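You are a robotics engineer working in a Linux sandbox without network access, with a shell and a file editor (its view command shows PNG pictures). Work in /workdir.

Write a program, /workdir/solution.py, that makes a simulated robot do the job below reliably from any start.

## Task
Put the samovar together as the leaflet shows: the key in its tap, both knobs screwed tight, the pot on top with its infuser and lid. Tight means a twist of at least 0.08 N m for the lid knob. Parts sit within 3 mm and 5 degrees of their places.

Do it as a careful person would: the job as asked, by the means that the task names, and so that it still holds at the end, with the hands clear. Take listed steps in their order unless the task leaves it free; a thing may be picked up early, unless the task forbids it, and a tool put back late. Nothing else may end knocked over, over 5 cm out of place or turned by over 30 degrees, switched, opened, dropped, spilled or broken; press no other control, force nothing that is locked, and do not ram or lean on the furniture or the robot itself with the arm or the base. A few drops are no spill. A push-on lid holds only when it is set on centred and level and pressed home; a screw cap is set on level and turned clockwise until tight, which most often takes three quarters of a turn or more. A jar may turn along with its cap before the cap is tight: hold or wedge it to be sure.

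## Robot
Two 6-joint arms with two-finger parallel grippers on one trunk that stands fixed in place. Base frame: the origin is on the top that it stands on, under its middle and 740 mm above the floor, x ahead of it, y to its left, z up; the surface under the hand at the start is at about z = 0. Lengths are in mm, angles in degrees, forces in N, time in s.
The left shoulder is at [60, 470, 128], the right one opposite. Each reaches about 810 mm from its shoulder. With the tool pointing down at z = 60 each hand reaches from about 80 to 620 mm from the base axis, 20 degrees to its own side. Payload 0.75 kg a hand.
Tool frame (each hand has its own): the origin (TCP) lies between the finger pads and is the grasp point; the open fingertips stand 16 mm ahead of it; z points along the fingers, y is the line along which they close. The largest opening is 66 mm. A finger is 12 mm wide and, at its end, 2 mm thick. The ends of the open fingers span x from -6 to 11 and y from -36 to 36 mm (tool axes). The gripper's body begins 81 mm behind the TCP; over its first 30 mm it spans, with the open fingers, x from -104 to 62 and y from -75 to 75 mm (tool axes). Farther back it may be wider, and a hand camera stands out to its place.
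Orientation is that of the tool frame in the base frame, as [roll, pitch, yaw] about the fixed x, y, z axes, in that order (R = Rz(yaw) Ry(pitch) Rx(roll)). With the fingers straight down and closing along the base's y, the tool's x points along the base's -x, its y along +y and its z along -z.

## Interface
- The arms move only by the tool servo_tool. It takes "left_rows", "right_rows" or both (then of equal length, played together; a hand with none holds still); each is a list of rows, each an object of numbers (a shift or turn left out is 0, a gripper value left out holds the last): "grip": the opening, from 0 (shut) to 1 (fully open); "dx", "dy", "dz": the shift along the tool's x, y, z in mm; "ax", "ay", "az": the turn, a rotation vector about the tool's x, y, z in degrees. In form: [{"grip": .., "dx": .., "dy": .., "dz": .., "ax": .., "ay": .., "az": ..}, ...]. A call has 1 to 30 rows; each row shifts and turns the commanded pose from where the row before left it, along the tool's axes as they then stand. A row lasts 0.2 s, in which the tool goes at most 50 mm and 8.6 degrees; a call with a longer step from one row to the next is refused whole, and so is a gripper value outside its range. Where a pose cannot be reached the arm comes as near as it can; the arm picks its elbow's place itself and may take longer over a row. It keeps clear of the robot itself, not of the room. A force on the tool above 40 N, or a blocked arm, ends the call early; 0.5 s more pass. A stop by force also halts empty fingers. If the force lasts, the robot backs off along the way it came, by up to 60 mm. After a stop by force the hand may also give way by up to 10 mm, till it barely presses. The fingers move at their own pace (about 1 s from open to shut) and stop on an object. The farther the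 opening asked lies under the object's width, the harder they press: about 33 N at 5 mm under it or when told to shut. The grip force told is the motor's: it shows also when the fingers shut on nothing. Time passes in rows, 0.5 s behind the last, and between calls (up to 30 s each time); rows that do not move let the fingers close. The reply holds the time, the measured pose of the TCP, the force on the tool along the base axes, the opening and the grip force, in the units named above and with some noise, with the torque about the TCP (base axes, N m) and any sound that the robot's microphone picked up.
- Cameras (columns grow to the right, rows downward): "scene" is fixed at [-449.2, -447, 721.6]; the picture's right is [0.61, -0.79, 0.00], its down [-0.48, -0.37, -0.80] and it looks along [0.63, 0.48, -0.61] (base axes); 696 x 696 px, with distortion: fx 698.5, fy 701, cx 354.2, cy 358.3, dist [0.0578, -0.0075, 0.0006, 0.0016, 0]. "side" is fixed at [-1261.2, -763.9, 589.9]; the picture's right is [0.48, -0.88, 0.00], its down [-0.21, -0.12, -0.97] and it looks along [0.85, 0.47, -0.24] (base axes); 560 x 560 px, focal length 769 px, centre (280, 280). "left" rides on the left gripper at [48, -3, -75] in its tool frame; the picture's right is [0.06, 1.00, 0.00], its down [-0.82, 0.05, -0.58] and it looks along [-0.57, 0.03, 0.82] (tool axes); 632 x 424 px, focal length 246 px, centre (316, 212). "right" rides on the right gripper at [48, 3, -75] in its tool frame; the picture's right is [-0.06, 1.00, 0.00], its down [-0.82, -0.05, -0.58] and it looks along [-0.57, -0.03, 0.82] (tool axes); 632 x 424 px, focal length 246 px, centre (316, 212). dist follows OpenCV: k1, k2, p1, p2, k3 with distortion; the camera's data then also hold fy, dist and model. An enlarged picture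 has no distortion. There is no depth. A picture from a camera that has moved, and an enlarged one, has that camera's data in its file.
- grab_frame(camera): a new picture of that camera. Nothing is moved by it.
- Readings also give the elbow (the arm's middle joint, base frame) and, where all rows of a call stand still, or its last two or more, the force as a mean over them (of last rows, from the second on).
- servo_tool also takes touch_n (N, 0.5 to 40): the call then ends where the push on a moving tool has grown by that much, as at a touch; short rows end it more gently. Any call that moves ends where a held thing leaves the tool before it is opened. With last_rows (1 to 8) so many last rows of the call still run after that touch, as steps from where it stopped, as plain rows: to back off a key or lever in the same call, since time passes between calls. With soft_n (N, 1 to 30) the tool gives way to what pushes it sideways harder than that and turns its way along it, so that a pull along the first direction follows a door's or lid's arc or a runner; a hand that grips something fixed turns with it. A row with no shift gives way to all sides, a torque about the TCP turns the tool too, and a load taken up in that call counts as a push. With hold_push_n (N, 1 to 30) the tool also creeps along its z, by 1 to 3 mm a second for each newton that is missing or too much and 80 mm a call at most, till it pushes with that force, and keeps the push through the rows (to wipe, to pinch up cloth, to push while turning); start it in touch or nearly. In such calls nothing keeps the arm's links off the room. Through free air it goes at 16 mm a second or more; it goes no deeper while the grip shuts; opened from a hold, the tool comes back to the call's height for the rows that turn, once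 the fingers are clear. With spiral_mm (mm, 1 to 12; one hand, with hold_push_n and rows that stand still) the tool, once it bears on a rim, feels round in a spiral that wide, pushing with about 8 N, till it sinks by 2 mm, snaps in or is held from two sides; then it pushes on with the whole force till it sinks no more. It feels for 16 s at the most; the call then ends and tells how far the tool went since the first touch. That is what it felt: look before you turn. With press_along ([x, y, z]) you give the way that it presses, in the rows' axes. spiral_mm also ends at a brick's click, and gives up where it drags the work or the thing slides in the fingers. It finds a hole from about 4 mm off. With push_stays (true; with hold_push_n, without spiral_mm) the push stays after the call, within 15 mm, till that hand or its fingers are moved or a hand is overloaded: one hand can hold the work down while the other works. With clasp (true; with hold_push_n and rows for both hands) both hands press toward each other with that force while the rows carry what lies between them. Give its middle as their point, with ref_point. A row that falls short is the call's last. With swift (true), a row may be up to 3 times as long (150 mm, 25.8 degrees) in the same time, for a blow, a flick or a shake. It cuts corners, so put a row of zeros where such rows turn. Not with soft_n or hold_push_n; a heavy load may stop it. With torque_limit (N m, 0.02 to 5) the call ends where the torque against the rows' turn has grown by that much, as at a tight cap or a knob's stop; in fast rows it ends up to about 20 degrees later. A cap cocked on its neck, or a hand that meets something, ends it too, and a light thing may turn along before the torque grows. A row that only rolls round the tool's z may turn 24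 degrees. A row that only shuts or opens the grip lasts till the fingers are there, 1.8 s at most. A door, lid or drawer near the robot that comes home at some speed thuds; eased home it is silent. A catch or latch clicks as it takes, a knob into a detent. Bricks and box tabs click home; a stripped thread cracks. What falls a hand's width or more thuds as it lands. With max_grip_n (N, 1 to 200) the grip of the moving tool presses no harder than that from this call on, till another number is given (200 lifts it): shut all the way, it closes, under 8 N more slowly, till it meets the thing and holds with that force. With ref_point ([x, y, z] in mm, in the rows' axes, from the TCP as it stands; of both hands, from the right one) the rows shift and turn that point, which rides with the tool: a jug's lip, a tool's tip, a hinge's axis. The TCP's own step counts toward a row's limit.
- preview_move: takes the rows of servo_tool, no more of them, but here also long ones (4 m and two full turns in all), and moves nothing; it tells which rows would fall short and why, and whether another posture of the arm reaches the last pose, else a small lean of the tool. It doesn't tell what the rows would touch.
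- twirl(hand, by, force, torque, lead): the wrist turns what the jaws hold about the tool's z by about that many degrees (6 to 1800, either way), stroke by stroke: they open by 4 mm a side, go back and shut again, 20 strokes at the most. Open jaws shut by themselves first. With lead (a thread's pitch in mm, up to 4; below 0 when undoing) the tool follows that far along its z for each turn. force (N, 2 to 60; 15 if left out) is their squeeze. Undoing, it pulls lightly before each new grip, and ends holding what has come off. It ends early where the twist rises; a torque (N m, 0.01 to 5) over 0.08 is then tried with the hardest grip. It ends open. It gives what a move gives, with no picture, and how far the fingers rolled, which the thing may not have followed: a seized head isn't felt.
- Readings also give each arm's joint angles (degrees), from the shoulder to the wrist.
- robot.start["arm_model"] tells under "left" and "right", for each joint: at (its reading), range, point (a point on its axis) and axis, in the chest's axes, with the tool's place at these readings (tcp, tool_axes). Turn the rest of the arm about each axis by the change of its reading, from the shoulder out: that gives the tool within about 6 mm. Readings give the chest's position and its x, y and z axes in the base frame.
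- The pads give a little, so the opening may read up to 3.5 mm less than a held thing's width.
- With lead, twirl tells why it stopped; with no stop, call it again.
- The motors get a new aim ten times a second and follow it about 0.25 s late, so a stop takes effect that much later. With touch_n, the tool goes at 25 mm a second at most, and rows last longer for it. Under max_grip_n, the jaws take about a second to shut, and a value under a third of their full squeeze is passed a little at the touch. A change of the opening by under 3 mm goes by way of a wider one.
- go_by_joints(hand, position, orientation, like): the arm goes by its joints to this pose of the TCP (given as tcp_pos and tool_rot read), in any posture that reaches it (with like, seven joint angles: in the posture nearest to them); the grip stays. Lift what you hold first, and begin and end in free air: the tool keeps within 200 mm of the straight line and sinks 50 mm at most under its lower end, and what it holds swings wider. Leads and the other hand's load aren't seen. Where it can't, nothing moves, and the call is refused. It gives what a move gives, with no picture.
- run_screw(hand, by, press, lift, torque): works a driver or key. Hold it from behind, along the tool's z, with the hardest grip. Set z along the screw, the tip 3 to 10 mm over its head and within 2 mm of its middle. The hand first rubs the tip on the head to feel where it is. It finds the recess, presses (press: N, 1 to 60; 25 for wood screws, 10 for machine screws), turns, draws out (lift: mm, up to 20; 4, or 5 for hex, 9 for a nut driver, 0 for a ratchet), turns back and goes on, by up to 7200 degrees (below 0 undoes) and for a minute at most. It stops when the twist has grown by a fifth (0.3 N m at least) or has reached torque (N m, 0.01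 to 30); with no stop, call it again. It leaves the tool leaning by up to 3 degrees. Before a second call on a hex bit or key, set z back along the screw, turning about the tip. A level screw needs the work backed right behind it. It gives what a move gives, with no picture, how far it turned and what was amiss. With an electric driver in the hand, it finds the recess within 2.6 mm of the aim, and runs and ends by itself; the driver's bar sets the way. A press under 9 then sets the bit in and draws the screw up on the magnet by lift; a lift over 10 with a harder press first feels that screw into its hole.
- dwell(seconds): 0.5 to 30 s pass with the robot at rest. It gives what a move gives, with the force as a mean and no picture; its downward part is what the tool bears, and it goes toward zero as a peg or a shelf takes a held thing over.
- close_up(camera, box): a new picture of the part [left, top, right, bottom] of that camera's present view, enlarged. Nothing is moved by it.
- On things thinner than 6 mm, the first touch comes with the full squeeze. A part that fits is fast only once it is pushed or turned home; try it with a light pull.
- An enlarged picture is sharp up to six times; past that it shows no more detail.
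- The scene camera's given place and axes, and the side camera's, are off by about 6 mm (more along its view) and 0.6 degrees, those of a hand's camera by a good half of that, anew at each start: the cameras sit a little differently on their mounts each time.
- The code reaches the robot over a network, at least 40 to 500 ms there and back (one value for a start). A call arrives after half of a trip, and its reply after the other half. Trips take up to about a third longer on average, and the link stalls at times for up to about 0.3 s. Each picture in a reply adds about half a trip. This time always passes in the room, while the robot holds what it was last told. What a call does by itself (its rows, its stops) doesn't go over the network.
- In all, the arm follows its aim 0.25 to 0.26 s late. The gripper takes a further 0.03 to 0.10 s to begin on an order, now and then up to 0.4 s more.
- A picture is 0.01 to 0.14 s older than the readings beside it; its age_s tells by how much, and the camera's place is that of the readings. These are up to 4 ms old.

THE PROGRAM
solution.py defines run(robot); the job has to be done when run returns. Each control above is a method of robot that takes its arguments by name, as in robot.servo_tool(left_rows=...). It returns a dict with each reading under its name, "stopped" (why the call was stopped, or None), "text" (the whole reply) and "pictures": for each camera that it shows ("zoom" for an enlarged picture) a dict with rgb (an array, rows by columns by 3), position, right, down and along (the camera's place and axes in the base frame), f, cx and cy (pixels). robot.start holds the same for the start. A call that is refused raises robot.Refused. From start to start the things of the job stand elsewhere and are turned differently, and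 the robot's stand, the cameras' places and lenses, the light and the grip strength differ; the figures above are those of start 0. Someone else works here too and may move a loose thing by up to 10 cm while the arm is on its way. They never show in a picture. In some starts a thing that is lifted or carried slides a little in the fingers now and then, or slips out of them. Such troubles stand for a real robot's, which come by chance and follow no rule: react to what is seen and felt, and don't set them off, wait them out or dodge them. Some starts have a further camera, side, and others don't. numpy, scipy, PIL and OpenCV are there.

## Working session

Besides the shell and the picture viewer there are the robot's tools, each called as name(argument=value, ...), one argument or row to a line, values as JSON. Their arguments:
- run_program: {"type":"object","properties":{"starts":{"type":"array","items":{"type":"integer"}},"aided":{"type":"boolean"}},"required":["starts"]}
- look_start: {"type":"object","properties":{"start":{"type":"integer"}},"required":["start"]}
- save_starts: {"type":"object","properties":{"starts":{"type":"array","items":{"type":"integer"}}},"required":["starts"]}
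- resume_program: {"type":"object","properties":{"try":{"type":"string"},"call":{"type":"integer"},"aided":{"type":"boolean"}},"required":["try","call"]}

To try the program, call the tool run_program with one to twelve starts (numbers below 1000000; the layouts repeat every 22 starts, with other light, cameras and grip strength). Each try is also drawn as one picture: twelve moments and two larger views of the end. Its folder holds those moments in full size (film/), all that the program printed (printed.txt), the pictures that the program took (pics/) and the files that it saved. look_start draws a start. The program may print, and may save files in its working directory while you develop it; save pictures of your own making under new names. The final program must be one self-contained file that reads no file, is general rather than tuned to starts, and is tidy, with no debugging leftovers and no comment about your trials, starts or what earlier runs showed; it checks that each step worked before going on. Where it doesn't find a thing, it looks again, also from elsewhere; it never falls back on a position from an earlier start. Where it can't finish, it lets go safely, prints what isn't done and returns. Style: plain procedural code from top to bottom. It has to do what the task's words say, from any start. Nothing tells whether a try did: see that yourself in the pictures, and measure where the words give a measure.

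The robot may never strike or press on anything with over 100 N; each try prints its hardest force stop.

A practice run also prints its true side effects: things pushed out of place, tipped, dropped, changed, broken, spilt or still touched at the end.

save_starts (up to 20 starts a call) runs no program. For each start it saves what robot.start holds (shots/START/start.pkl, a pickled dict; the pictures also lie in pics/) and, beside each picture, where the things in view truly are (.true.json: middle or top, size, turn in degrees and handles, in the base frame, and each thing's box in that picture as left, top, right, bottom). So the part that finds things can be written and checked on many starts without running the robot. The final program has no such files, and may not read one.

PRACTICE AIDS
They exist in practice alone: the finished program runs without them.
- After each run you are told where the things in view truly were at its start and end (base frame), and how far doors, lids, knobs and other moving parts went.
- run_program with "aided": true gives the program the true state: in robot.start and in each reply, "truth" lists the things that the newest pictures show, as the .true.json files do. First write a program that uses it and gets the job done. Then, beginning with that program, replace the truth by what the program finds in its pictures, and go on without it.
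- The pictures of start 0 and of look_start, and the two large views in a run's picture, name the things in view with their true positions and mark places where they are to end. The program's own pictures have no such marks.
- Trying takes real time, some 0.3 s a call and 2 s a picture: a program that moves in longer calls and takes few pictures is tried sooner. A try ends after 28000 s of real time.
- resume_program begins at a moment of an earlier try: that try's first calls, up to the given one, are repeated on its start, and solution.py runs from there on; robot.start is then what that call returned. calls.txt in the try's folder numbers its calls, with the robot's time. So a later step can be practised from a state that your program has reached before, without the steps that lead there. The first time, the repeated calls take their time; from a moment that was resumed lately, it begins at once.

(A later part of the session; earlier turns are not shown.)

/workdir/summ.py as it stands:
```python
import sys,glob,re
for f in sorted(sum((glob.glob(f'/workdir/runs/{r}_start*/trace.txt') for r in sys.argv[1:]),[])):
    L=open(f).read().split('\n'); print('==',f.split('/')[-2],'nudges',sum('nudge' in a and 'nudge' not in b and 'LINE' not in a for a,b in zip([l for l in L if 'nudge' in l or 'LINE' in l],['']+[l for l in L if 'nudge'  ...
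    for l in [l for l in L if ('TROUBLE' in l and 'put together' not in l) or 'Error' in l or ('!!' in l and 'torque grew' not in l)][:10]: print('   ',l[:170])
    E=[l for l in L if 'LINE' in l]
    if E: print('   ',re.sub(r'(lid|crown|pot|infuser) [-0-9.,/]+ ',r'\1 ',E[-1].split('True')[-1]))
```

run_program(
  starts=[100,101,102,103,104,105,106,107,108,109,110,111],
  aided=true,
)

```text
start 100: the program ran to its end; ended at 1226 s after 887 calls; force stops 1, the hardest at 72 N; side effects: none; picture: runs/029_start100/film.png
truly, at the start (base frame, mm): brass samovar middle [203.0, 32.0, 92.0], turned -87.0 degrees; tap key middle [41.0, 237.0, 38.0], turned -91.0 degrees; samovar lid middle [192.0, 290.0, 26.0], turned -91.0 degrees; samovar crown middle [83.0, -281.0, 24.0], turned -85.0 degrees; flowered samovar pot middle [241.0, -233.0, 44.0], turned -85.0 degrees; tea infuser middle [129.0, -183.0, 26.0], turned -85.0 degrees; china pot lid middle [173.0, -306.0, 21.0], turned -85.0 degrees; lid knob middle [58.0, 352.0, 18.0], turned -91.0 degrees; lid knob middle [57.0, 297.0, 18.0], turned -91.0 degrees; samovar leaflet middle [488.0, 336.0, 133.0], turned -87.0 degrees; green tray middle [142.0, 291.0, 15.0], turned -91.0 degrees; green tray middle [159.0, -239.0, 7.0], turned -85.0 degrees
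truly, at the end (base frame, mm): brass samovar middle [206.0, 31.0, 92.0], turned -84.0 degrees; tap key middle [127.0, 23.0, 110.0], turned 96.0 degrees; samovar lid middle [243.0, 35.0, 198.0], turned -86.0 degrees; samovar crown middle [243.0, 35.0, 217.0], turned 151.0 degrees; flowered samovar pot middle [242.0, 34.0, 260.0], turned -85.0 degrees; tea infuser middle [243.0, 35.0, 280.0], turned 160.0 degrees; china pot lid middle [243.0, 36.0, 312.0], turned -150.0 degrees; lid knob middle [247.0, -21.0, 200.0], turned 28.0 degrees; lid knob middle [239.0, 91.0, 200.0], turned -64.0 degrees; green tray middle [152.0, 286.0, 15.0], turned -91.0 degrees; green tray middle [159.0, -239.0, 7.0], turned -85.0 degrees; samovar leaflet middle [488.0, 336.0, 133.0], turned -87.0 degrees
right knob: row 1 steps farther than a row can; nothing moved
right knob: stopped in row 5 (left hand): the force on the tool passed its limit at 72 N (the readings are from after the stop); the commanded pose is now the measured one
The samovar is put together.

start 101: the program ran to its end; ended at 1674 s after 925 calls; force stops 0; side effects: none; picture: runs/029_start101/film.png
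truly, at the start (base frame, mm): brass samovar middle [201.0, 33.0, 92.0], turned -87.0 degrees; tap key middle [25.0, 234.0, 38.0], turned -87.0 degrees; samovar lid middle [172.0, 296.0, 26.0], turned -87.0 degrees; samovar crown middle [109.0, -324.0, 24.0], turned -73.0 degrees; flowered samovar pot middle [255.0, -245.0, 44.0], turned -73.0 degrees; tea infuser middle [135.0, -219.0, 26.0], turned -73.0 degrees; china pot lid middle [203.0, -330.0, 21.0], turned -73.0 degrees; lid knob middle [34.0, 350.0, 18.0], turned -87.0 degrees; lid knob middle [37.0, 295.0, 18.0], turned -87.0 degrees; samovar leaflet middle [474.0, 308.0, 133.0], turned -90.0 degrees; green tray middle [122.0, 294.0, 15.0], turned -87.0 degrees; green tray middle [176.0, -267.0, 7.0], turned -73.0 degrees
truly, at the end (base frame, mm): brass samovar middle [201.0, 33.0, 92.0], turned -87.0 degrees; tap key middle [122.0, 28.0, 110.0], turned 93.0 degrees; samovar lid middle [238.0, 35.0, 198.0], turned -87.0 degrees; samovar crown middle [238.0, 35.0, 217.0], turned 55.0 degrees; flowered samovar pot middle [237.0, 35.0, 260.0], turned -87.0 degrees; tea infuser middle [237.0, 36.0, 280.0], turned -168.0 degrees; china pot lid middle [238.0, 35.0, 312.0], turned -141.0 degrees; lid knob middle [241.0, -21.0, 200.0], turned 80.0 degrees; lid knob middle [235.0, 90.0, 200.0], turned -59.0 degrees; green tray middle [176.0, -267.0, 7.0], turned -73.0 degrees; green tray middle [123.0, 295.0, 15.0], turned -88.0 degrees; samovar leaflet middle [474.0, 308.0, 133.0], turned -90.0 degrees
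The samovar is put together.

start 102: the program ran to its end; ended at 1364 s after 774 calls; force stops 0; side effects: none; picture: runs/029_start102/film.png
truly, at the start (base frame, mm): brass samovar middle [197.0, -5.0, 92.0], turned -88.0 degrees; tap key middle [60.0, 212.0, 38.0], turned -93.0 degrees; samovar lid middle [213.0, 259.0, 26.0], turned -93.0 degrees; samovar crown middle [105.0, -303.0, 24.0], turned -86.0 degrees; flowered samovar pot middle [264.0, -258.0, 44.0], turned -86.0 degrees; tea infuser middle [153.0, -206.0, 26.0], turned -86.0 degrees; china pot lid middle [195.0, -330.0, 21.0], turned -86.0 degrees; lid knob middle [81.0, 326.0, 18.0], turned -93.0 degrees; lid knob middle [78.0, 271.0, 18.0], turned -93.0 degrees; green tray middle [182.0, -262.0, 7.0], turned -86.0 degrees; green tray middle [163.0, 262.0, 15.0], turned -93.0 degrees; samovar leaflet middle [513.0, 306.0, 133.0], turned -81.0 degrees
truly, at the end (base frame, mm): brass samovar middle [197.0, -5.0, 92.0], turned -88.0 degrees; tap key middle [117.0, -7.0, 110.0], turned -88.0 degrees; samovar lid middle [232.0, -4.0, 198.0], turned -88.0 degrees; samovar crown middle [232.0, -3.0, 217.0], turned -173.0 degrees; flowered samovar pot middle [234.0, -5.0, 260.0], turned -89.0 degrees; tea infuser middle [234.0, -5.0, 280.0], turned 173.0 degrees; china pot lid middle [234.0, -5.0, 312.0], turned -164.0 degrees; lid knob middle [235.0, -59.0, 200.0], turned 90.0 degrees; lid knob middle [230.0, 52.0, 200.0], turned -90.0 degrees; green tray middle [163.0, 264.0, 15.0], turned -94.0 degrees; green tray middle [182.0, -262.0, 7.0], turned -86.0 degrees; samovar leaflet middle [513.0, 306.0, 133.0], turned -81.0 degrees
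The samovar is put together.

start 103: the program ran to its end; ended at 1266 s after 848 calls; force stops 0; side effects: none; picture: runs/029_start103/film.png
truly, at the start (base frame, mm): brass samovar middle [197.0, -2.0, 92.0], turned -94.0 degrees; tap key middle [36.0, 228.0, 38.0], turned -93.0 degrees; samovar lid middle [188.0, 276.0, 26.0], turned -93.0 degrees; samovar crown middle [90.0, -305.0, 24.0], turned -85.0 degrees; flowered samovar pot middle [249.0, -258.0, 44.0], turned -85.0 degrees; tea infuser middle [137.0, -208.0, 26.0], turned -85.0 degrees; china pot lid middle [180.0, -331.0, 21.0], turned -85.0 degrees; lid knob middle [56.0, 342.0, 18.0], turned -93.0 degrees; lid knob middle [53.0, 287.0, 18.0], turned -93.0 degrees; green tray middle [167.0, -264.0, 7.0], turned -85.0 degrees; samovar leaflet middle [505.0, 268.0, 133.0], turned -101.0 degrees; green tray middle [138.0, 279.0, 15.0], turned -93.0 degrees
truly, at the end (base frame, mm): brass samovar middle [198.0, -1.0, 92.0], turned -93.0 degrees; tap key middle [119.0, 2.0, 110.0], turned 88.0 degrees; samovar lid middle [235.0, -4.0, 198.0], turned -93.0 degrees; samovar crown middle [235.0, -4.0, 217.0], turned -7.0 degrees; flowered samovar pot middle [234.0, -5.0, 260.0], turned -92.0 degrees; tea infuser middle [235.0, -3.0, 280.0], turned 13.0 degrees; china pot lid middle [235.0, -4.0, 312.0], turned 32.0 degrees; lid knob middle [232.0, -60.0, 200.0], turned 82.0 degrees; lid knob middle [237.0, 52.0, 200.0], turned -70.0 degrees; green tray middle [167.0, -264.0, 7.0], turned -85.0 degrees; green tray middle [138.0, 280.0, 15.0], turned -93.0 degrees; samovar leaflet middle [505.0, 268.0, 133.0], turned -101.0 degrees
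lid: stopped in row 10 (left hand): the held thing left the tool; the commanded pose is now the measured one
The samovar is put together.

start 104: the program ran to its end; ended at 392 s after 312 calls; force stops 0; side effects: urn key is still touched; picture: runs/029_start104/film.png
truly, at the start (base frame, mm): brass samovar middle [202.0, 37.0, 92.0], turned -91.0 degrees; tap key middle [59.0, 234.0, 38.0], turned -89.0 degrees; samovar lid middle [208.0, 293.0, 26.0], turned -89.0 degrees; samovar crown middle [93.0, -321.0, 24.0], turned -76.0 degrees; flowered samovar pot middle [242.0, -248.0, 44.0], turned -76.0 degrees; tea infuser middle [124.0, -217.0, 26.0], turned -76.0 degrees; china pot lid middle [187.0, -331.0, 21.0], turned -76.0 degrees; lid knob middle [71.0, 350.0, 18.0], turned -89.0 degrees; lid knob middle [73.0, 295.0, 18.0], turned -89.0 degrees; samovar leaflet middle [505.0, 251.0, 133.0], turned -82.0 degrees; green tray middle [158.0, 292.0, 15.0], turned -89.0 degrees; green tray middle [162.0, -267.0, 7.0], turned -76.0 degrees
truly, at the end (base frame, mm): brass samovar middle [202.0, 37.0, 92.0], turned -91.0 degrees; tap key middle [58.0, 238.0, 95.0], turned -2.0 degrees; samovar lid middle [208.0, 293.0, 26.0], turned -89.0 degrees; samovar crown middle [93.0, -321.0, 24.0], turned -76.0 degrees; flowered samovar pot middle [242.0, -248.0, 44.0], turned -76.0 degrees; tea infuser middle [124.0, -217.0, 26.0], turned -76.0 degrees; china pot lid middle [187.0, -331.0, 21.0], turned -76.0 degrees; lid knob middle [71.0, 350.0, 18.0], turned -89.0 degrees; lid knob middle [73.0, 295.0, 18.0], turned -89.0 degrees; green tray middle [158.0, 292.0, 15.0], turned -89.0 degrees; green tray middle [162.0, -267.0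, 7.0], turned -76.0 degrees; samovar leaflet middle [505.0, 251.0, 133.0], turned -82.0 degrees
key: it did not go into its place
key: it did not go into its place
key: 'symmetry'
key: 'symmetry'
key: 'symmetry'
key: 'symmetry'
left: 'symmetry'
left: 'symmetry'
left: 'symmetry'
right: 'symmetry'
right: 'symmetry'
right: 'symmetry'
Not done: key, lid, left knob, right knob, crown, pot, infuser, pot lid

start 105: the program ran to its end; ended at 1056 s after 709 calls; force stops 0; side effects: none; picture: runs/029_start105/film.png
truly, at the start (base frame, mm): brass samovar middle [233.0, 2.0, 92.0], turned -92.0 degrees; tap key middle [36.0, 234.0, 38.0], turned -95.0 degrees; samovar lid middle [190.0, 277.0, 26.0], turned -95.0 degrees; samovar crown middle [112.0, -308.0, 24.0], turned -87.0 degrees; flowered samovar pot middle [272.0, -267.0, 44.0], turned -87.0 degrees; tea infuser middle [163.0, -213.0, 26.0], turned -87.0 degrees; china pot lid middle [201.0, -337.0, 21.0], turned -87.0 degrees; lid knob middle [60.0, 348.0, 18.0], turned -95.0 degrees; lid knob middle [55.0, 293.0, 18.0], turned -95.0 degrees; samovar leaflet middle [491.0, 334.0, 133.0], turned -85.0 degrees; green tray middle [190.0, -269.0, 7.0], turned -87.0 degrees; green tray middle [140.0, 281.0, 15.0], turned -95.0 degrees
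truly, at the end (base frame, mm): brass samovar middle [235.0, 3.0, 92.0], turned -89.0 degrees; tap key middle [156.0, 1.0, 110.0], turned 91.0 degrees; samovar lid middle [273.0, 4.0, 198.0], turned -90.0 degrees; samovar crown middle [273.0, 4.0, 217.0], turned 48.0 degrees; flowered samovar pot middle [271.0, 3.0, 260.0], turned -88.0 degrees; tea infuser middle [272.0, 4.0, 280.0], turned 28.0 degrees; china pot lid middle [272.0, 3.0, 312.0], turned 22.0 degrees; lid knob middle [273.0, -52.0, 200.0], turned 79.0 degrees; lid knob middle [273.0, 60.0, 200.0], turned -75.0 degrees; green tray middle [190.0, -269.0, 7.0], turned -87.0 degrees; green tray middle [140.0, 282.0, 15.0], turned -95.0 degrees; samovar leaflet middle [491.0, 334.0, 133.0], turned -85.0 degrees
The samovar is put together.

start 106: the program ran to its end; ended at 1317 s after 812 calls; force stops 0; side effects: none; picture: runs/029_start106/film.png
truly, at the start (base frame, mm): brass samovar middle [197.0, 28.0, 92.0], turned -86.0 degrees; tap key middle [77.0, 229.0, 38.0], turned -88.0 degrees; samovar lid middle [226.0, 289.0, 26.0], turned -88.0 degrees; samovar crown middle [92.0, -282.0, 24.0], turned -88.0 degrees; flowered samovar pot middle [253.0, -243.0, 44.0], turned -88.0 degrees; tea infuser middle [144.0, -187.0, 26.0], turned -88.0 degrees; china pot lid middle [181.0, -312.0, 21.0], turned -88.0 degrees; lid knob middle [89.0, 344.0, 18.0], turned -88.0 degrees; lid knob middle [91.0, 289.0, 18.0], turned -88.0 degrees; samovar leaflet middle [502.0, 237.0, 133.0], turned -85.0 degrees; green tray middle [176.0, 287.0, 15.0], turned -88.0 degrees; green tray middle [171.0, -244.0, 7.0], turned -88.0 degrees
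truly, at the end (base frame, mm): brass samovar middle [199.0, 27.0, 92.0], turned -88.0 degrees; tap key middle [120.0, 25.0, 110.0], turned -87.0 degrees; samovar lid middle [234.0, 29.0, 198.0], turned -88.0 degrees; samovar crown middle [234.0, 30.0, 217.0], turned 133.0 degrees; flowered samovar pot middle [234.0, 26.0, 260.0], turned -88.0 degrees; tea infuser middle [234.0, 29.0, 280.0], turned 15.0 degrees; china pot lid middle [235.0, 29.0, 312.0], turned 24.0 degrees; lid knob middle [232.0, 85.0, 200.0], turned 64.0 degrees; lid knob middle [236.0, -26.0, 200.0], turned 22.0 degrees; green tray middle [176.0, 288.0, 15.0], turned -88.0 degrees; green tray middle [171.0, -244.0, 7.0], turned -88.0 degrees; samovar leaflet middle [502.0, 237.0, 133.0], turned -85.0 degrees
The samovar is put together.

start 107: the program ran to its end; ended at 1542 s after 872 calls; force stops 0; side effects: none; picture: runs/029_start107/film.png
truly, at the start (base frame, mm): brass samovar middle [223.0, -6.0, 92.0], turned -89.0 degrees; tap key middle [26.0, 219.0, 38.0], turned -100.0 degrees; samovar lid middle [184.0, 246.0, 26.0], turned -100.0 degrees; samovar crown middle [77.0, -299.0, 24.0], turned -89.0 degrees; flowered samovar pot middle [238.0, -261.0, 44.0], turned -89.0 degrees; tea infuser middle [130.0, -204.0, 26.0], turned -89.0 degrees; china pot lid middle [166.0, -329.0, 21.0], turned -89.0 degrees; lid knob middle [62.0, 329.0, 18.0], turned -100.0 degrees; lid knob middle [52.0, 275.0, 18.0], turned -100.0 degrees; green tray middle [156.0, -261.0, 7.0], turned -89.0 degrees; green tray middle [135.0, 255.0, 15.0], turned -100.0 degrees; samovar leaflet middle [446.0, 355.0, 133.0], turned -82.0 degrees
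truly, at the end (base frame, mm): brass samovar middle [227.0, -6.0, 92.0], turned -89.0 degrees; tap key middle [148.0, -8.0, 110.0], turned -89.0 degrees; samovar lid middle [263.0, -6.0, 198.0], turned -88.0 degrees; samovar crown middle [263.0, -6.0, 217.0], turned 43.0 degrees; flowered samovar pot middle [263.0, -6.0, 260.0], turned -88.0 degrees; tea infuser middle [263.0, -4.0, 280.0], turned 175.0 degrees; china pot lid middle [263.0, -5.0, 312.0], turned 172.0 degrees; lid knob middle [261.0, 50.0, 200.0], turned 72.0 degrees; lid knob middle [265.0, -62.0, 200.0], turned 17.0 degrees; green tray middle [156.0, -261.0, 7.0], turned -89.0 degrees; green tray middle [135.0, 256.0, 15.0], turned -101.0 degrees; samovar leaflet middle [446.0, 355.0, 133.0], turned -82.0 degrees
The samovar is put together.

start 108: the program ran to its end; ended at 1107 s after 745 calls; force stops 0; side effects: none; picture: runs/029_start108/film.png
truly, at the start (base frame, mm): brass samovar middle [226.0, -7.0, 92.0], turned -88.0 degrees; tap key middle [48.0, 233.0, 38.0], turned -102.0 degrees; samovar lid middle [207.0, 255.0, 26.0], turned -102.0 degrees; samovar crown middle [76.0, -316.0, 24.0], turned -79.0 degrees; flowered samovar pot middle [229.0, -253.0, 44.0], turned -79.0 degrees; tea infuser middle [113.0, -214.0, 26.0], turned -79.0 degrees; china pot lid middle [168.0, -332.0, 21.0], turned -79.0 degrees; lid knob middle [88.0, 342.0, 18.0], turned -102.0 degrees; lid knob middle [76.0, 289.0, 18.0], turned -102.0 degrees; samovar leaflet middle [520.0, 260.0, 133.0], turned -99.0 degrees; green tray middle [148.0, -267.0, 7.0], turned -79.0 degrees; green tray middle [158.0, 265.0, 15.0], turned -102.0 degrees
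truly, at the end (base frame, mm): brass samovar middle [226.0, -7.0, 92.0], turned -88.0 degrees; tap key middle [146.0, -10.0, 110.0], turned 92.0 degrees; samovar lid middle [264.0, -5.0, 198.0], turned -88.0 degrees; samovar crown middle [264.0, -5.0, 217.0], turned 23.0 degrees; flowered samovar pot middle [263.0, -7.0, 260.0], turned -87.0 degrees; tea infuser middle [263.0, -5.0, 280.0], turned 177.0 degrees; china pot lid middle [263.0, -6.0, 312.0], turned 53.0 degrees; lid knob middle [262.0, 51.0, 200.0], turned 69.0 degrees; lid knob middle [266.0, -61.0, 200.0], turned -11.0 degrees; green tray middle [158.0, 266.0, 15.0], turned -103.0 degrees; green tray middle [148.0, -267.0, 7.0], turned -79.0 degrees; samovar leaflet middle [520.0, 260.0, 133.0], turned -99.0 degrees
The samovar is put together.

start 109: the program ran to its end; ended at 1517 s after 839 calls; force stops 0; side effects: none; picture: runs/029_start109/film.png
truly, at the start (base frame, mm): brass samovar middle [200.0, 8.0, 92.0], turned -90.0 degrees; tap key middle [60.0, 229.0, 38.0], turned -91.0 degrees; samovar lid middle [211.0, 282.0, 26.0], turned -91.0 degrees; samovar crown middle [80.0, -305.0, 24.0], turned -83.0 degrees; flowered samovar pot middle [237.0, -253.0, 44.0], turned -83.0 degrees; tea infuser middle [124.0, -207.0, 26.0], turned -83.0 degrees; china pot lid middle [171.0, -328.0, 21.0], turned -83.0 degrees; lid knob middle [77.0, 344.0, 18.0], turned -91.0 degrees; lid knob middle [76.0, 289.0, 18.0], turned -91.0 degrees; samovar leaflet middle [515.0, 332.0, 133.0], turned -96.0 degrees; green tray middle [156.0, -261.0, 7.0], turned -83.0 degrees; green tray middle [161.0, 282.0, 15.0], turned -91.0 degrees
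truly, at the end (base frame, mm): brass samovar middle [200.0, 8.0, 92.0], turned -90.0 degrees; tap key middle [121.0, 8.0, 110.0], turned -89.0 degrees; samovar lid middle [238.0, 9.0, 198.0], turned -91.0 degrees; samovar crown middle [237.0, 9.0, 217.0], turned -41.0 degrees; flowered samovar pot middle [235.0, 8.0, 260.0], turned -90.0 degrees; tea infuser middle [236.0, 10.0, 280.0], turned 164.0 degrees; china pot lid middle [236.0, 11.0, 312.0], turned -162.0 degrees; lid knob middle [237.0, -47.0, 200.0], turned 77.0 degrees; lid knob middle [239.0, 65.0, 200.0], turned -88.0 degrees; green tray middle [161.0, 283.0, 15.0], turned -91.0 degrees; green tray middle [156.0, -261.0, 7.0], turned -83.0 degrees; samovar leaflet middle [515.0, 332.0, 133.0], turned -96.0 degrees
crown: it is no longer where it was
The samovar is put together.

start 110: the program ran to its end; ended at 1406 s after 861 calls; force stops 0; side effects: none; picture: runs/029_start110/film.png
truly, at the start (base frame, mm): brass samovar middle [208.0, 15.0, 92.0], turned -90.0 degrees; tap key middle [74.0, 215.0, 38.0], turned -86.0 degrees; samovar lid middle [220.0, 279.0, 26.0], turned -86.0 degrees; samovar crown middle [93.0, -288.0, 24.0], turned -86.0 degrees; flowered samovar pot middle [253.0, -244.0, 44.0], turned -86.0 degrees; tea infuser middle [142.0, -191.0, 26.0], turned -86.0 degrees; china pot lid middle [183.0, -315.0, 21.0], turned -86.0 degrees; lid knob middle [82.0, 330.0, 18.0], turned -86.0 degrees; lid knob middle [85.0, 275.0, 18.0], turned -86.0 degrees; green tray middle [171.0, -248.0, 7.0], turned -86.0 degrees; green tray middle [170.0, 276.0, 15.0], turned -86.0 degrees; samovar leaflet middle [488.0, 320.0, 133.0], turned -104.0 degrees
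truly, at the end (base frame, mm): brass samovar middle [209.0, 15.0, 92.0], turned -90.0 degrees; tap key middle [129.0, 14.0, 110.0], turned -91.0 degrees; samovar lid middle [246.0, 16.0, 198.0], turned -91.0 degrees; samovar crown middle [246.0, 16.0, 217.0], turned 25.0 degrees; flowered samovar pot middle [246.0, 14.0, 260.0], turned -92.0 degrees; tea infuser middle [246.0, 16.0, 280.0], turned 173.0 degrees; china pot lid middle [246.0, 16.0, 312.0], turned -156.0 degrees; lid knob middle [245.0, -40.0, 200.0], turned 5.0 degrees; lid knob middle [247.0, 72.0, 200.0], turned -65.0 degrees; green tray middle [170.0, 277.0, 15.0], turned -87.0 degrees; green tray middle [171.0, -247.0, 7.0], turned -86.0 degrees; samovar leaflet middle [488.0, 320.0, 133.0], turned -104.0 degrees
key: it is not seen in the hand
left knob: things beside it have been moved
The samovar is put together.

start 111: the program ran to its end; ended at 1300 s after 737 calls; force stops 0; side effects: none; picture: runs/029_start111/film.png
truly, at the start (base frame, mm): brass samovar middle [216.0, -2.0, 92.0], turned -90.0 degrees; tap key middle [52.0, 229.0, 38.0], turned -102.0 degrees; samovar lid middle [210.0, 250.0, 26.0], turned -102.0 degrees; samovar crown middle [112.0, -308.0, 24.0], turned -85.0 degrees; flowered samovar pot middle [270.0, -259.0, 44.0], turned -85.0 degrees; tea infuser middle [158.0, -210.0, 26.0], turned -85.0 degrees; china pot lid middle [203.0, -332.0, 21.0], turned -85.0 degrees; lid knob middle [91.0, 338.0, 18.0], turned -102.0 degrees; lid knob middle [79.0, 284.0, 18.0], turned -102.0 degrees; green tray middle [188.0, -265.0, 7.0], turned -85.0 degrees; samovar leaflet middle [498.0, 278.0, 133.0], turned -95.0 degrees; green tray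 middle [161.0, 261.0, 15.0], turned -102.0 degrees
truly, at the end (base frame, mm): brass samovar middle [217.0, -1.0, 92.0], turned -88.0 degrees; tap key middle [138.0, -5.0, 110.0], turned -87.0 degrees; samovar lid middle [254.0, -1.0, 198.0], turned -89.0 degrees; samovar crown middle [254.0, -1.0, 217.0], turned 0.0 degrees; flowered samovar pot middle [253.0, -1.0, 260.0], turned -88.0 degrees; tea infuser middle [253.0, 1.0, 280.0], turned 163.0 degrees; china pot lid middle [252.0, 1.0, 312.0], turned -152.0 degrees; lid knob middle [253.0, 55.0, 200.0], turned 68.0 degrees; lid knob middle [254.0, -57.0, 200.0], turned 13.0 degrees; green tray middle [188.0, -265.0, 7.0], turned -85.0 degrees; green tray middle [161.0, 261.0, 15.0], turned -103.0 degrees; samovar leaflet middle [498.0, 278.0, 133.0], turned -95.0 degrees
The samovar is put together.
```

```bash
cd /workdir; python summ.py 029 | cut -c1-200 | head -70
```

```text
== 029_start100 nudges 2 lowered 10
    [280] !! servo_tool None ["left hand out of reach, approached as far as the arm can: row 2 (row 2: the arm would meet the robot's body; short by 6.0 mm and 0.0 degrees)"]
    [283] !! servo_tool None ["left hand out of reach, approached as far as the arm can: row 1 (row 1: the arm would meet the robot's body; short by 8.0 mm and 0.0 degrees)"]
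    [284] Error Traceback (most recent call last):
    [284] TROUBLE right knob: row 1 steps farther than a row can; nothing moved [('lid knob7', [58.0, 354.0, 21.0], 0), ('lid knob8', [235.0, 92.0, 200.0], 0)]
    [288] !! servo_tool stopped in row 5 (left hand): the force on the tool passed its limit at 72 N (the readings are from after the stop); the commanded pose is now the mea
    [288] TROUBLE right knob: stopped in row 5 (left hand): the force on the tool passed its limit at 72 N (the readings are from after the stop); the commanded pose is now t
    [289] !! servo_tool None ['stops so far: 1, the hardest at 72 N']
    [291] !! servo_tool None ['stops so far: 1, the hardest at 72 N']
    [292] !! servo_tool None ['stops so far: 1, the hardest at 72 N']
    [294] !! servo_tool None ['stops so far: 1, the hardest at 72 N']
     lid (-0.1,0.9/-2) | crown (-0.1,0.9) | pot (-0.2,-0.2/-1) | infuser (-0.1,0.9) | pot lid (-1.1,1.0)
== 029_start101 nudges 3 lowered 9
    [274] !! servo_tool None ["left hand out of reach, approached as far as the arm can: row 5 (row 5: the arm would meet the robot's body; short by 4.0 mm and 0.0 degrees)"]
     lid (-0.1,0.8/0) | crown (-0.1,0.8) | pot (-1.1,-0.2/0) | infuser (-1.1,-0.2) | pot lid (-0.1,0.8)
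== 029_start102 nudges 1 lowered 8
     lid (0.2,-1.3/0) | crown (-0.8,-1.3) | pot (0.3,0.7/-1) | infuser (1.3,0.7) | pot lid (1.3,0.7)
== 029_start103 nudges 2 lowered 8
    [133] !! servo_tool stopped in row 10 (left hand): the held thing left the tool; the commanded pose is now the measured one ['stopped in row 10 (left hand): the held thin
    [133] TROUBLE lid: stopped in row 10 (left hand): the held thing left the tool; the commanded pose is now the measured one [('samovar lid', [186.0, 280.0, 26.0], 0), ('ch
     lid (1.1,0.8/0) | crown (1.1,0.8) | pot (1.1,-0.1/1) | infuser (0.1,0.8) | pot lid (1.1,0.8)
== 029_start104 nudges 0 lowered 6
    [174] TROUBLE key: it did not go into its place [('tap key', [116.0, 38.0, 161.0], 12)]
    [262] TROUBLE key: it did not go into its place [('tap key', [116.0, 37.0, 158.0], 11)]
    [267] Error Traceback (most recent call last):
    KeyError: 'symmetry'
    [267] TROUBLE key: 'symmetry' [('tap key', [60.0, 239.0, 92.0], 12)]
    [272] Error Traceback (most recent call last):
    KeyError: 'symmetry'
    [272] TROUBLE key: 'symmetry' [('tap key', [58.0, 240.0, 94.0], 13)]
    [277] Error Traceback (most recent call last):
    KeyError: 'symmetry'
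== 029_start105 nudges 1 lowered 8
     lid (-0.3,1.7/-1) | crown (-0.3,1.7) | pot (-0.4,-0.3/1) | infuser (-0.4,0.7) | pot lid (0.6,0.7)
== 029_start106 nudges 1 lowered 9
     lid (-0.8,-1.3/0) | crown (-1.8,-1.2) | pot (1.2,-1.4/0) | infuser (-0.8,-1.3) | pot lid (-0.7,-0.3)
== 029_start107 nudges 2 lowered 10
     lid (0.6,-0.3/1) | crown (0.6,-0.3) | pot (-0.4,-0.3/1) | infuser (-1.4,-0.3) | pot lid (-0.4,-0.3)
== 029_start108 nudges 1 lowered 8
     lid (-0.7,1.7/0) | crown (-0.7,1.7) | pot (0.3,0.7/1) | infuser (-0.7,0.7) | pot lid (0.3,0.7)
== 029_start109 nudges 2 lowered 8
    [503] TROUBLE crown: it is no longer where it was [('samovar crown', [82.0, -276.0, 24.0], 0)]
     lid (-1.0,1.7/-1) | crown (-1.0,0.7) | pot (-1.0,-1.3/0) | infuser (-2.0,-0.3) | pot lid (-3.0,-0.3)
== 029_start110 nudges 2 lowered 8
    [59] TROUBLE key: it is not seen in the hand [('tap key', [74.0, 215.0, 38.0], 0)]
    [60] !! servo_tool stopped in row 1 (left hand): the held thing left the tool; the commanded pose is now the measured one ['stopped in row 1 (left hand): the held thing l
    [171] TROUBLE left knob: things beside it have been moved [('lid knob7', [139.0, 318.0, 18.0], 0), ('lid knob8', [85.0, 277.0, 18.0], 0)]
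     lid (-1.0,0.7/-1) | crown (-1.0,0.7) | pot (0.0,0.7/-2) | infuser (-1.0,0.7) | pot lid (-1.0,0.7)
== 029_start111 nudges 1 lowered 8
     lid (1.3,0.7/-1) | crown (1.3,0.7) | pot (0.3,-0.3/0) | infuser (-0.7,-0.3) | pot lid (-0.8,-1.3)
```

```bash
cd /workdir && awk '/plan left key/{f=1} f{print}' runs/029_start104/trace.txt | grep -vE "unseen" | cut -c1-130 | head -120
```

```text
[76] plan left key tilt 0 tool 0 joints [-90.3  -3.1 127.2  -2.1  55.4  88.8]
[77] travel left [ 56.6 236.9 118.2] miss [-1.8 -1.6  2.8  0.9 -0.6  0.3]
[78] gap left 45.6 45.1 0.1
[79]   see left key #50 share 0.61 sig 1.7 d [ 2.4 -1.4  2.1] [-0.3  0.6 -0.7] 
[80]   see left left knob #51 share 0.85 sig 1.8 d [-0.8  0.4 -1.3] [1.4 0.9 0.1] 
[80]   see left right knob #52 share 0.79 sig 0.7 d [-1.1  0.  -1.3] [ 0.1 -0.   0.2] 
[81] settle 1 miss [ 0.5 -0.2  8.   0.3 -0.4  0.4]
[83]   see left key #53 share 0.62 sig 0.5 d [0.  0.  0.5] [-0.   0.3 -0.2] 
[85] settle 2 miss [ 0.1  0.9  1.8 -0.4 -0.1 -0.2]
[95] settle 9 miss [ 0.1 -0.7 -0.7 -0.2  0.  -0.1]
[96] gap left 0 32.4 32.7
[98]   see left key #54 share 0.61 sig 1.9 d [-0.8 -0.7 -2.2] [ 0.2 -1.8  0.1] 
[98]   see left key #55 share 0.59 sig 1.2 d [-0.8 -0.4 -1.7] [ 0.7 -1.5 -0. ] 
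[98]   see left key #56 share 0.63 sig 0.7 d [-0.8 -0.7 -2.1] [ 0.2 -1.8  0. ] 
[98]   see left key #57 share 0.64 sig 2.7 d [10.8 -0.3 -3.8] [  0.7 -16.7   0. ] 
[98]   see left key #58 share 0.64 sig 2.2 d [-12.6  -1.   -3.5] [-0.2 13.2  0.1] 
[98]   see left key #59 share 0.31 sig 1.8 d [ 6.4 -4.5 -1.1] [-5.4 -2.6  4.2] 
[98]   see left key #60 share 0.28 sig 3.0 d [-4.4 -4.2 -3.8] [  5.9   9.2 -14.5] 
[98]   see left key #61 share 0.35 sig 2.4 d [ 3.8 -1.9 -5.9] [-8.5 -6.6 -9. ] 
[98]   see left key #62 share 0.23 sig 2.5 d [-3.3 -4.7 -2.9] [  3.2   4.9 -14.2] 
[98] turn left key 0 joints [-81.3  26.9  75.2  -1.   77.1 -79.6]
[100] travel left [124.7  41.5 182.4] miss [-0.5 -0.9  0.3 -0.   0.5 -0.3]
[101]   see left key #63 share 0.29 sig 2.1 d [ 0.2 -0.7  1.4] [-0.3 -1.8 -1.3] 
[101]   see left key #64 share 0.39 sig 2.1 d [ 4.8 -1.  -0.8] [-2.1 -2.3 -2.1] 
[101]   see left key #65 share 0.41 sig 3.4 d [  6.6  -2.5 -10.7] [-4.1  3.6 -7.9] 
[101]   see left key #66 share 0.46 sig 1.5 d [ 0.6 -0.7 -1.5] [-3.3  3.9 -0.4] 
[101]   see left key #67 share 0.41 sig 2.5 d [13.9 -0.6 -3. ] [ -0.8 -13.6  -0.8] 
[101]   see left key #68 share 0.28 sig 1.8 d [-2.4 -0.  -1.8] [-2.2 -2.6 -0.7] 
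[101]   see left key #69 share 0.28 sig 2.7 d [ 6.1 -0.2  0.9] [ -3.9 -11.8  -3.5] 
[101]   see left key #70 share 0.28 sig 2.0 d [ 7.7 -4.   2.2] [ 0.3 -7.8 -4.9] 
[101]   see left key #71 share 0.29 sig 4.7 d [  1.7 -11.3  10. ] [-20.7  10.5  -3.5] 
[102]   see left tap #72 share 0.67 sig 1.0 d [-1.3 -0.4  0.5] [ 0.3 -0.7  0.1] 
[102] surprise 12.8
[107] settle 5 miss [-0.6 -0.2 -4.3 -0.6  0.3 -0.1]
[109]   see left key #73 share 0.47 sig 2.3 d [-0.3  0.8 -3. ] [ 1.6  2.  -0.4] 
[110]   see left tap #74 share 0.44 sig 3.0 d [ 1.2 -0.5 -7.2] [0.4 0.7 1.6] 
[110]   see left tap #75 share 0.46 sig 3.7 d [-0.6 -0.5 12.3] [ 0.3  3.9 -0.4] 
[110] surprise 1.4
[111] settle 1 miss [ 0.5 -0.1  0.3  0.8 -0.7  0.2]
[112]    low [-0.3  0.6 25.8 -0.5  0.7 -0.3] [1.38, -4.33, 2.98]
[113]    low [-0.3  0.3 22.6 -0.6  0.6 -0.2] [1.63, -5.92, 2.53]
[114]    low [ 0.5  0.7 19.4 -0.2  0.4 -0.2] [2.06, -6.5, 2.74]
[115]    low [ 0.4  0.3 15.4  0.   0.4  0. ] [2.17, -7.41, 2.0]
[116]    low [-0.1 -0.2 13.7  0.   0.5  0.1] [2.09, -7.1, 1.61]
[117]    low [-0.3 -0.1 11.8  0.   0.5  0.1] [1.45, -7.91, 2.06]
[118]    low [ 0.6 -0.6 11.1 -0.1  0.2  0.1] [1.6, -7.03, 2.73]
[119]    low [ 0.7 -0.7 10.9 -0.2 -0.1  0.2] [2.04, -9.45, 7.6]
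[120]    low [ 0.7 -0.6 10.9 -0.2 -0.2 -0.1] [0.95, -4.49, 6.15]
[121]    low [ 1.  -0.3 10.8 -0.1 -0.5 -0.1] [2.21, -6.79, 12.14]
[121] lowered 10.8
[123]   see left key #76 share 0.47 sig 1.2 d [-0.   0.4 -1.5] [ 0.7  1.  -0. ] 
[124]   see left tap #77 share 0.48 sig 3.5 d [-2.   0.3  9.3] [-0.2 -1.8  0.6] 
[124]   see left tap #78 share 0.42 sig 2.7 d [-1.   1.2  8.7] [-2.5  0.3 -1.8] 
[124] surprise 0.5
[125] settle 1 miss [ 0.5 -0.8  7.1  0.2 -1.   0.4]
[127]   see left key #79 share 0.47 sig 0.8 d [ 0.   0.4 -0.5] [0.8 0.3 0.1] 
[128]   see left tap #80 share 0.51 sig 2.4 d [-0.5 -0.5  1.3] [ 0.2 -0.4 -2.4] 
[128]   see left tap #81 share 0.51 sig 0.5 d [-0.6 -0.5  1.5] [ 0.2 -0.5  0.4] 
[128] surprise 0.5
[129] settle 1 miss [ 0.2 -0.2  1.5  0.2 -0.6 -0.6]
[130]    low [-0.8 -0.2 24.2 -0.2  0.4  0.3] [2.78, -10.61, 1.51]
[131]    low [ 0.8 -0.3 21.8  0.1 -0.2  0.1] [2.47, -11.21, 1.63]
[132]    low [ 0.3 -0.2 21.2  0.1 -0.1  0. ] [2.13, -8.04, 0.9]
[133]    low [ 0.8 -0.4 20.   0.1 -0.2  0.1] [2.2, -8.7, 2.14]
[134]    low [ 0.5 -0.5 19.2  0.1 -0.2  0.1] [1.01, -6.13, 1.54]
[135]    low [-0.5 -0.6 16.2  0.1 -0.1  0.1] [1.46, -6.74, 2.47]
[136]    low [-0.4  0.3 16.1 -0.1 -0.2  0.1] [-0.54, 1.04, -0.59]
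[137]    low [-0.4  0.3 16.  -0.1 -0.2 -0.1] [-0.02, 0.8, 0.2]
[138]    low [-0.5  0.2 15.8 -0.1 -0.2 -0.1] [0.27, -0.23, 1.51]
[139]    low [ 0.3  0.5 15.6  0.  -0.4 -0.1] [0.16, -0.73, 2.61]
[140]    low [ 0.3  0.7 14.6  0.2 -0.2 -0.3] [0.43, -0.41, 2.95]
[141]    low [ 0.6 -0.3 12.5  0.  -0.1 -0.2] [0.13, -0.68, 2.79]
[142]    low [ 0.1 -0.6 10.6 -0.1  0.1  0.1] [0.25, -1.24, 2.75]
[143]    low [ 0.2 -0.3  7.4 -0.1  0.1  0.1] [0.53, -1.72, 2.98]
[144]    low [ 0.5 -0.2  7.1 -0.1  0.   0.2] [1.3, -4.04, 13.34]
[144] lowered 7.1
[146]   see left key #82 share 0.46 sig 0.7 d [ 0.4  0.3 -0.3] [ 0.6 -0.2  0.2] 
[147]   see left tap #83 share 0.45 sig 3.4 d [-2.2 -0.4 10.1] [ 0.7  0.2 -0.1] 
[147]   see left tap #84 share 0.40 sig 2.6 d [-2.   0.8  8.3] [-2.6 -1.2 -0.5] 
[147] surprise 0.5
[148] settle 1 miss [ 0.7 -0.5  6.  -0.2 -0.9 -0. ]
[150]   see left key #85 share 0.46 sig 0.8 d [-0.2 -0.1 -0.9] [-0.2  0.6  0. ] 
[151]   see left tap #86 share 0.48 sig 1.3 d [ 0.4 -0.4 -2.6] [ 0.4 -0.3 -0.3] 
[151]   see left tap #87 share 0.48 sig 0.7 d [ 0.3 -0.5 -2. ] [ 0.5 -0.4 -0.3] 
[151] surprise 0.6
[156] settle 5 miss [-0.3  0.1 -1.5 -0.1  0.4 -0.1]
[157]    low [ 0.2 -0.2 26.8  0.2 -0.4  0.1] [2.18, -9.53, 2.4]
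[158]    low [ 0.1  0.  26.1  0.2 -0.4  0.1] [0.63, -2.35, -0.02]
[159]    low [-0.   0.1 25.   0.2 -0.4  0.2] [0.75, -5.9, 2.34]
[160]    low [-0.2 -0.4 25.  -0.1 -0.5 -0.3] [-0.53, 0.97, -0.26]
[161]    low [-0.3 -0.4 24.8 -0.  -0.4 -0.3] [0.17, -1.91, 2.3]
[162]    low [-0.7  0.5 24.4  0.2 -0.3  0.2] [-0.01, 1.94, 0.79]
[163]    low [-0.3  0.4 23.5  0.3 -0.3  0.2] [0.14, 0.39, 2.59]
[164]    low [-0.2 -0.4 21.7 -0.  -0.1  0.2] [0.08, -0.31, 2.24]
[165]    low [-0.7 -0.6 17.4 -0.1  0.3 -0. ] [-0.51, 3.78, 0.21]
[166]    low [ 0.2 -0.4 16.6 -0.1  0.3 -0. ] [-0.34, 2.1, 1.81]
[167]    low [ 1.1 -0.2 16.2 -0.   0.   0. ] [0.27, -1.1, 3.15]
[168]    low [ 0.4 -0.3 13.3 -0.   0.1  0.1] [0.73, -1.93, 3.25]
[169]    low [ 0.1 -0.4 10.6 -0.   0.1 -0.1] [0.59, -2.66, 3.14]
[170]    low [-0.1 -0.2  9.1 -0.   0.1 -0.3] [0.43, -2.04, 3.24]
[171]    low [-0.  -0.3  6.7 -0.   0.  -0.1] [0.13, -2.16, 2.9]
[172]    low [ 0.3  0.   5.5 -0.  -0.1 -0.1] [0.46, -2.84, 6.92]
[173]    low [ 0.6  0.1  5.4 -0.  -0.2 -0. ] [1.55, -3.11, 12.7]
[173] lowered 5.4
[174] TROUBLE key: it did not go into its place [('tap key', [116.0, 38.0, 161.0], 12)]
[175] gap left 0 30.4 32.8
[176]   see left key #88 share 0.48 sig 0.2 d [ 0.1  0.1 -0.1] [ 0.2 -0.1  0. ] 
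[176] turn left key 0 joints [-77.9  29.1  71.5  -9.8  82.  -74.3]
[177] travel left [121.4  39.8 184.9] miss [ 1.4  1.3 -9.2  0.9  0.1  0.3]
[178]   see left key #89 share 0.46 sig 1.2 d [ 0.4 -0.4 -0.7] [-1.1 -0.2 -0.6] 
[179]   see left tap #90 share 0.46 sig 0.7 d [ 0.5 -0.2 -2.3] [-0.1 -0.3 -0. ] 
[179]   see left tap #91 share 0.50 sig 1.9 d [ 2.1 -0.4 -6.5] [0.7 2.1 0. ] 
[179] surprise 0.5
[179] settle 0 miss [-0.3  0.3  1.3 -0.1 -0.4  0.1]
[181]   see left key #92 share 0.48 sig 1.5 d [-0.1  0.7  0.2] [1.6 0.  0. ] 
[182]   see left tap #93 share 0.56 sig 0.5 d [-0.2 -0.   1.2] [0.2 0.1 0. ] 
[182] surprise 0.6
[185] settle 3 miss [ 0.1 -0.1  1.7 -0.1 -0.3  0.1]
[186]    low [ 0.2  0.1 24.5  0.1  0.2  0. ] [2.69, -11.33, 2.15]
[187]    low [-0.   0.1 23.6  0.1  0.2 -0. ] [2.67, -10.54, 1.76]
```

```bash
cd /workdir && ls | head -100 && wc -l p/*.py && cat build.sh
```

```text
build.sh
dev.py
drop_stat.py
drop_test.py
e1.py
ed.py
mk.sh
mock.py
p
p_026
p_027
p_before_tipped
pics
prev_test.py
runs
sh2.py
shots
show.py
solution.py
src
stack.py
stack2.py
start0
summ.py
t1.py
t10.py
t11.py
t12.py
t13.py
t14.py
t15.py
t16.py
t17.py
t18.py
t19.py
t2.py
t20.py
t21.py
t22.py
t23.py
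t24.py
t25.py
t26.py
t27.py
t28.py
t29.py
t3.py
t30.py
t31.py
t4.py
t5.py
t6.py
t7.py
t8.py
t9.py
tools_m.py
tr.sh
trace.py
v
v1.py
v2.py
   81 p/1_geometry.py
  139 p/2_parts.py
  195 p/3_outline.py
  151 p/4_belief.py
  358 p/5_seeing.py
  249 p/6_moving.py
  685 p/7_job.py
 1858 total
#!/bin/bash
cd /workdir; cat p/[0-9]_*.py > solution.py; [ "$1" = final ] || cat trace.py >> solution.py; python -c "import ast;ast.parse(open('solution.py').read())"
```

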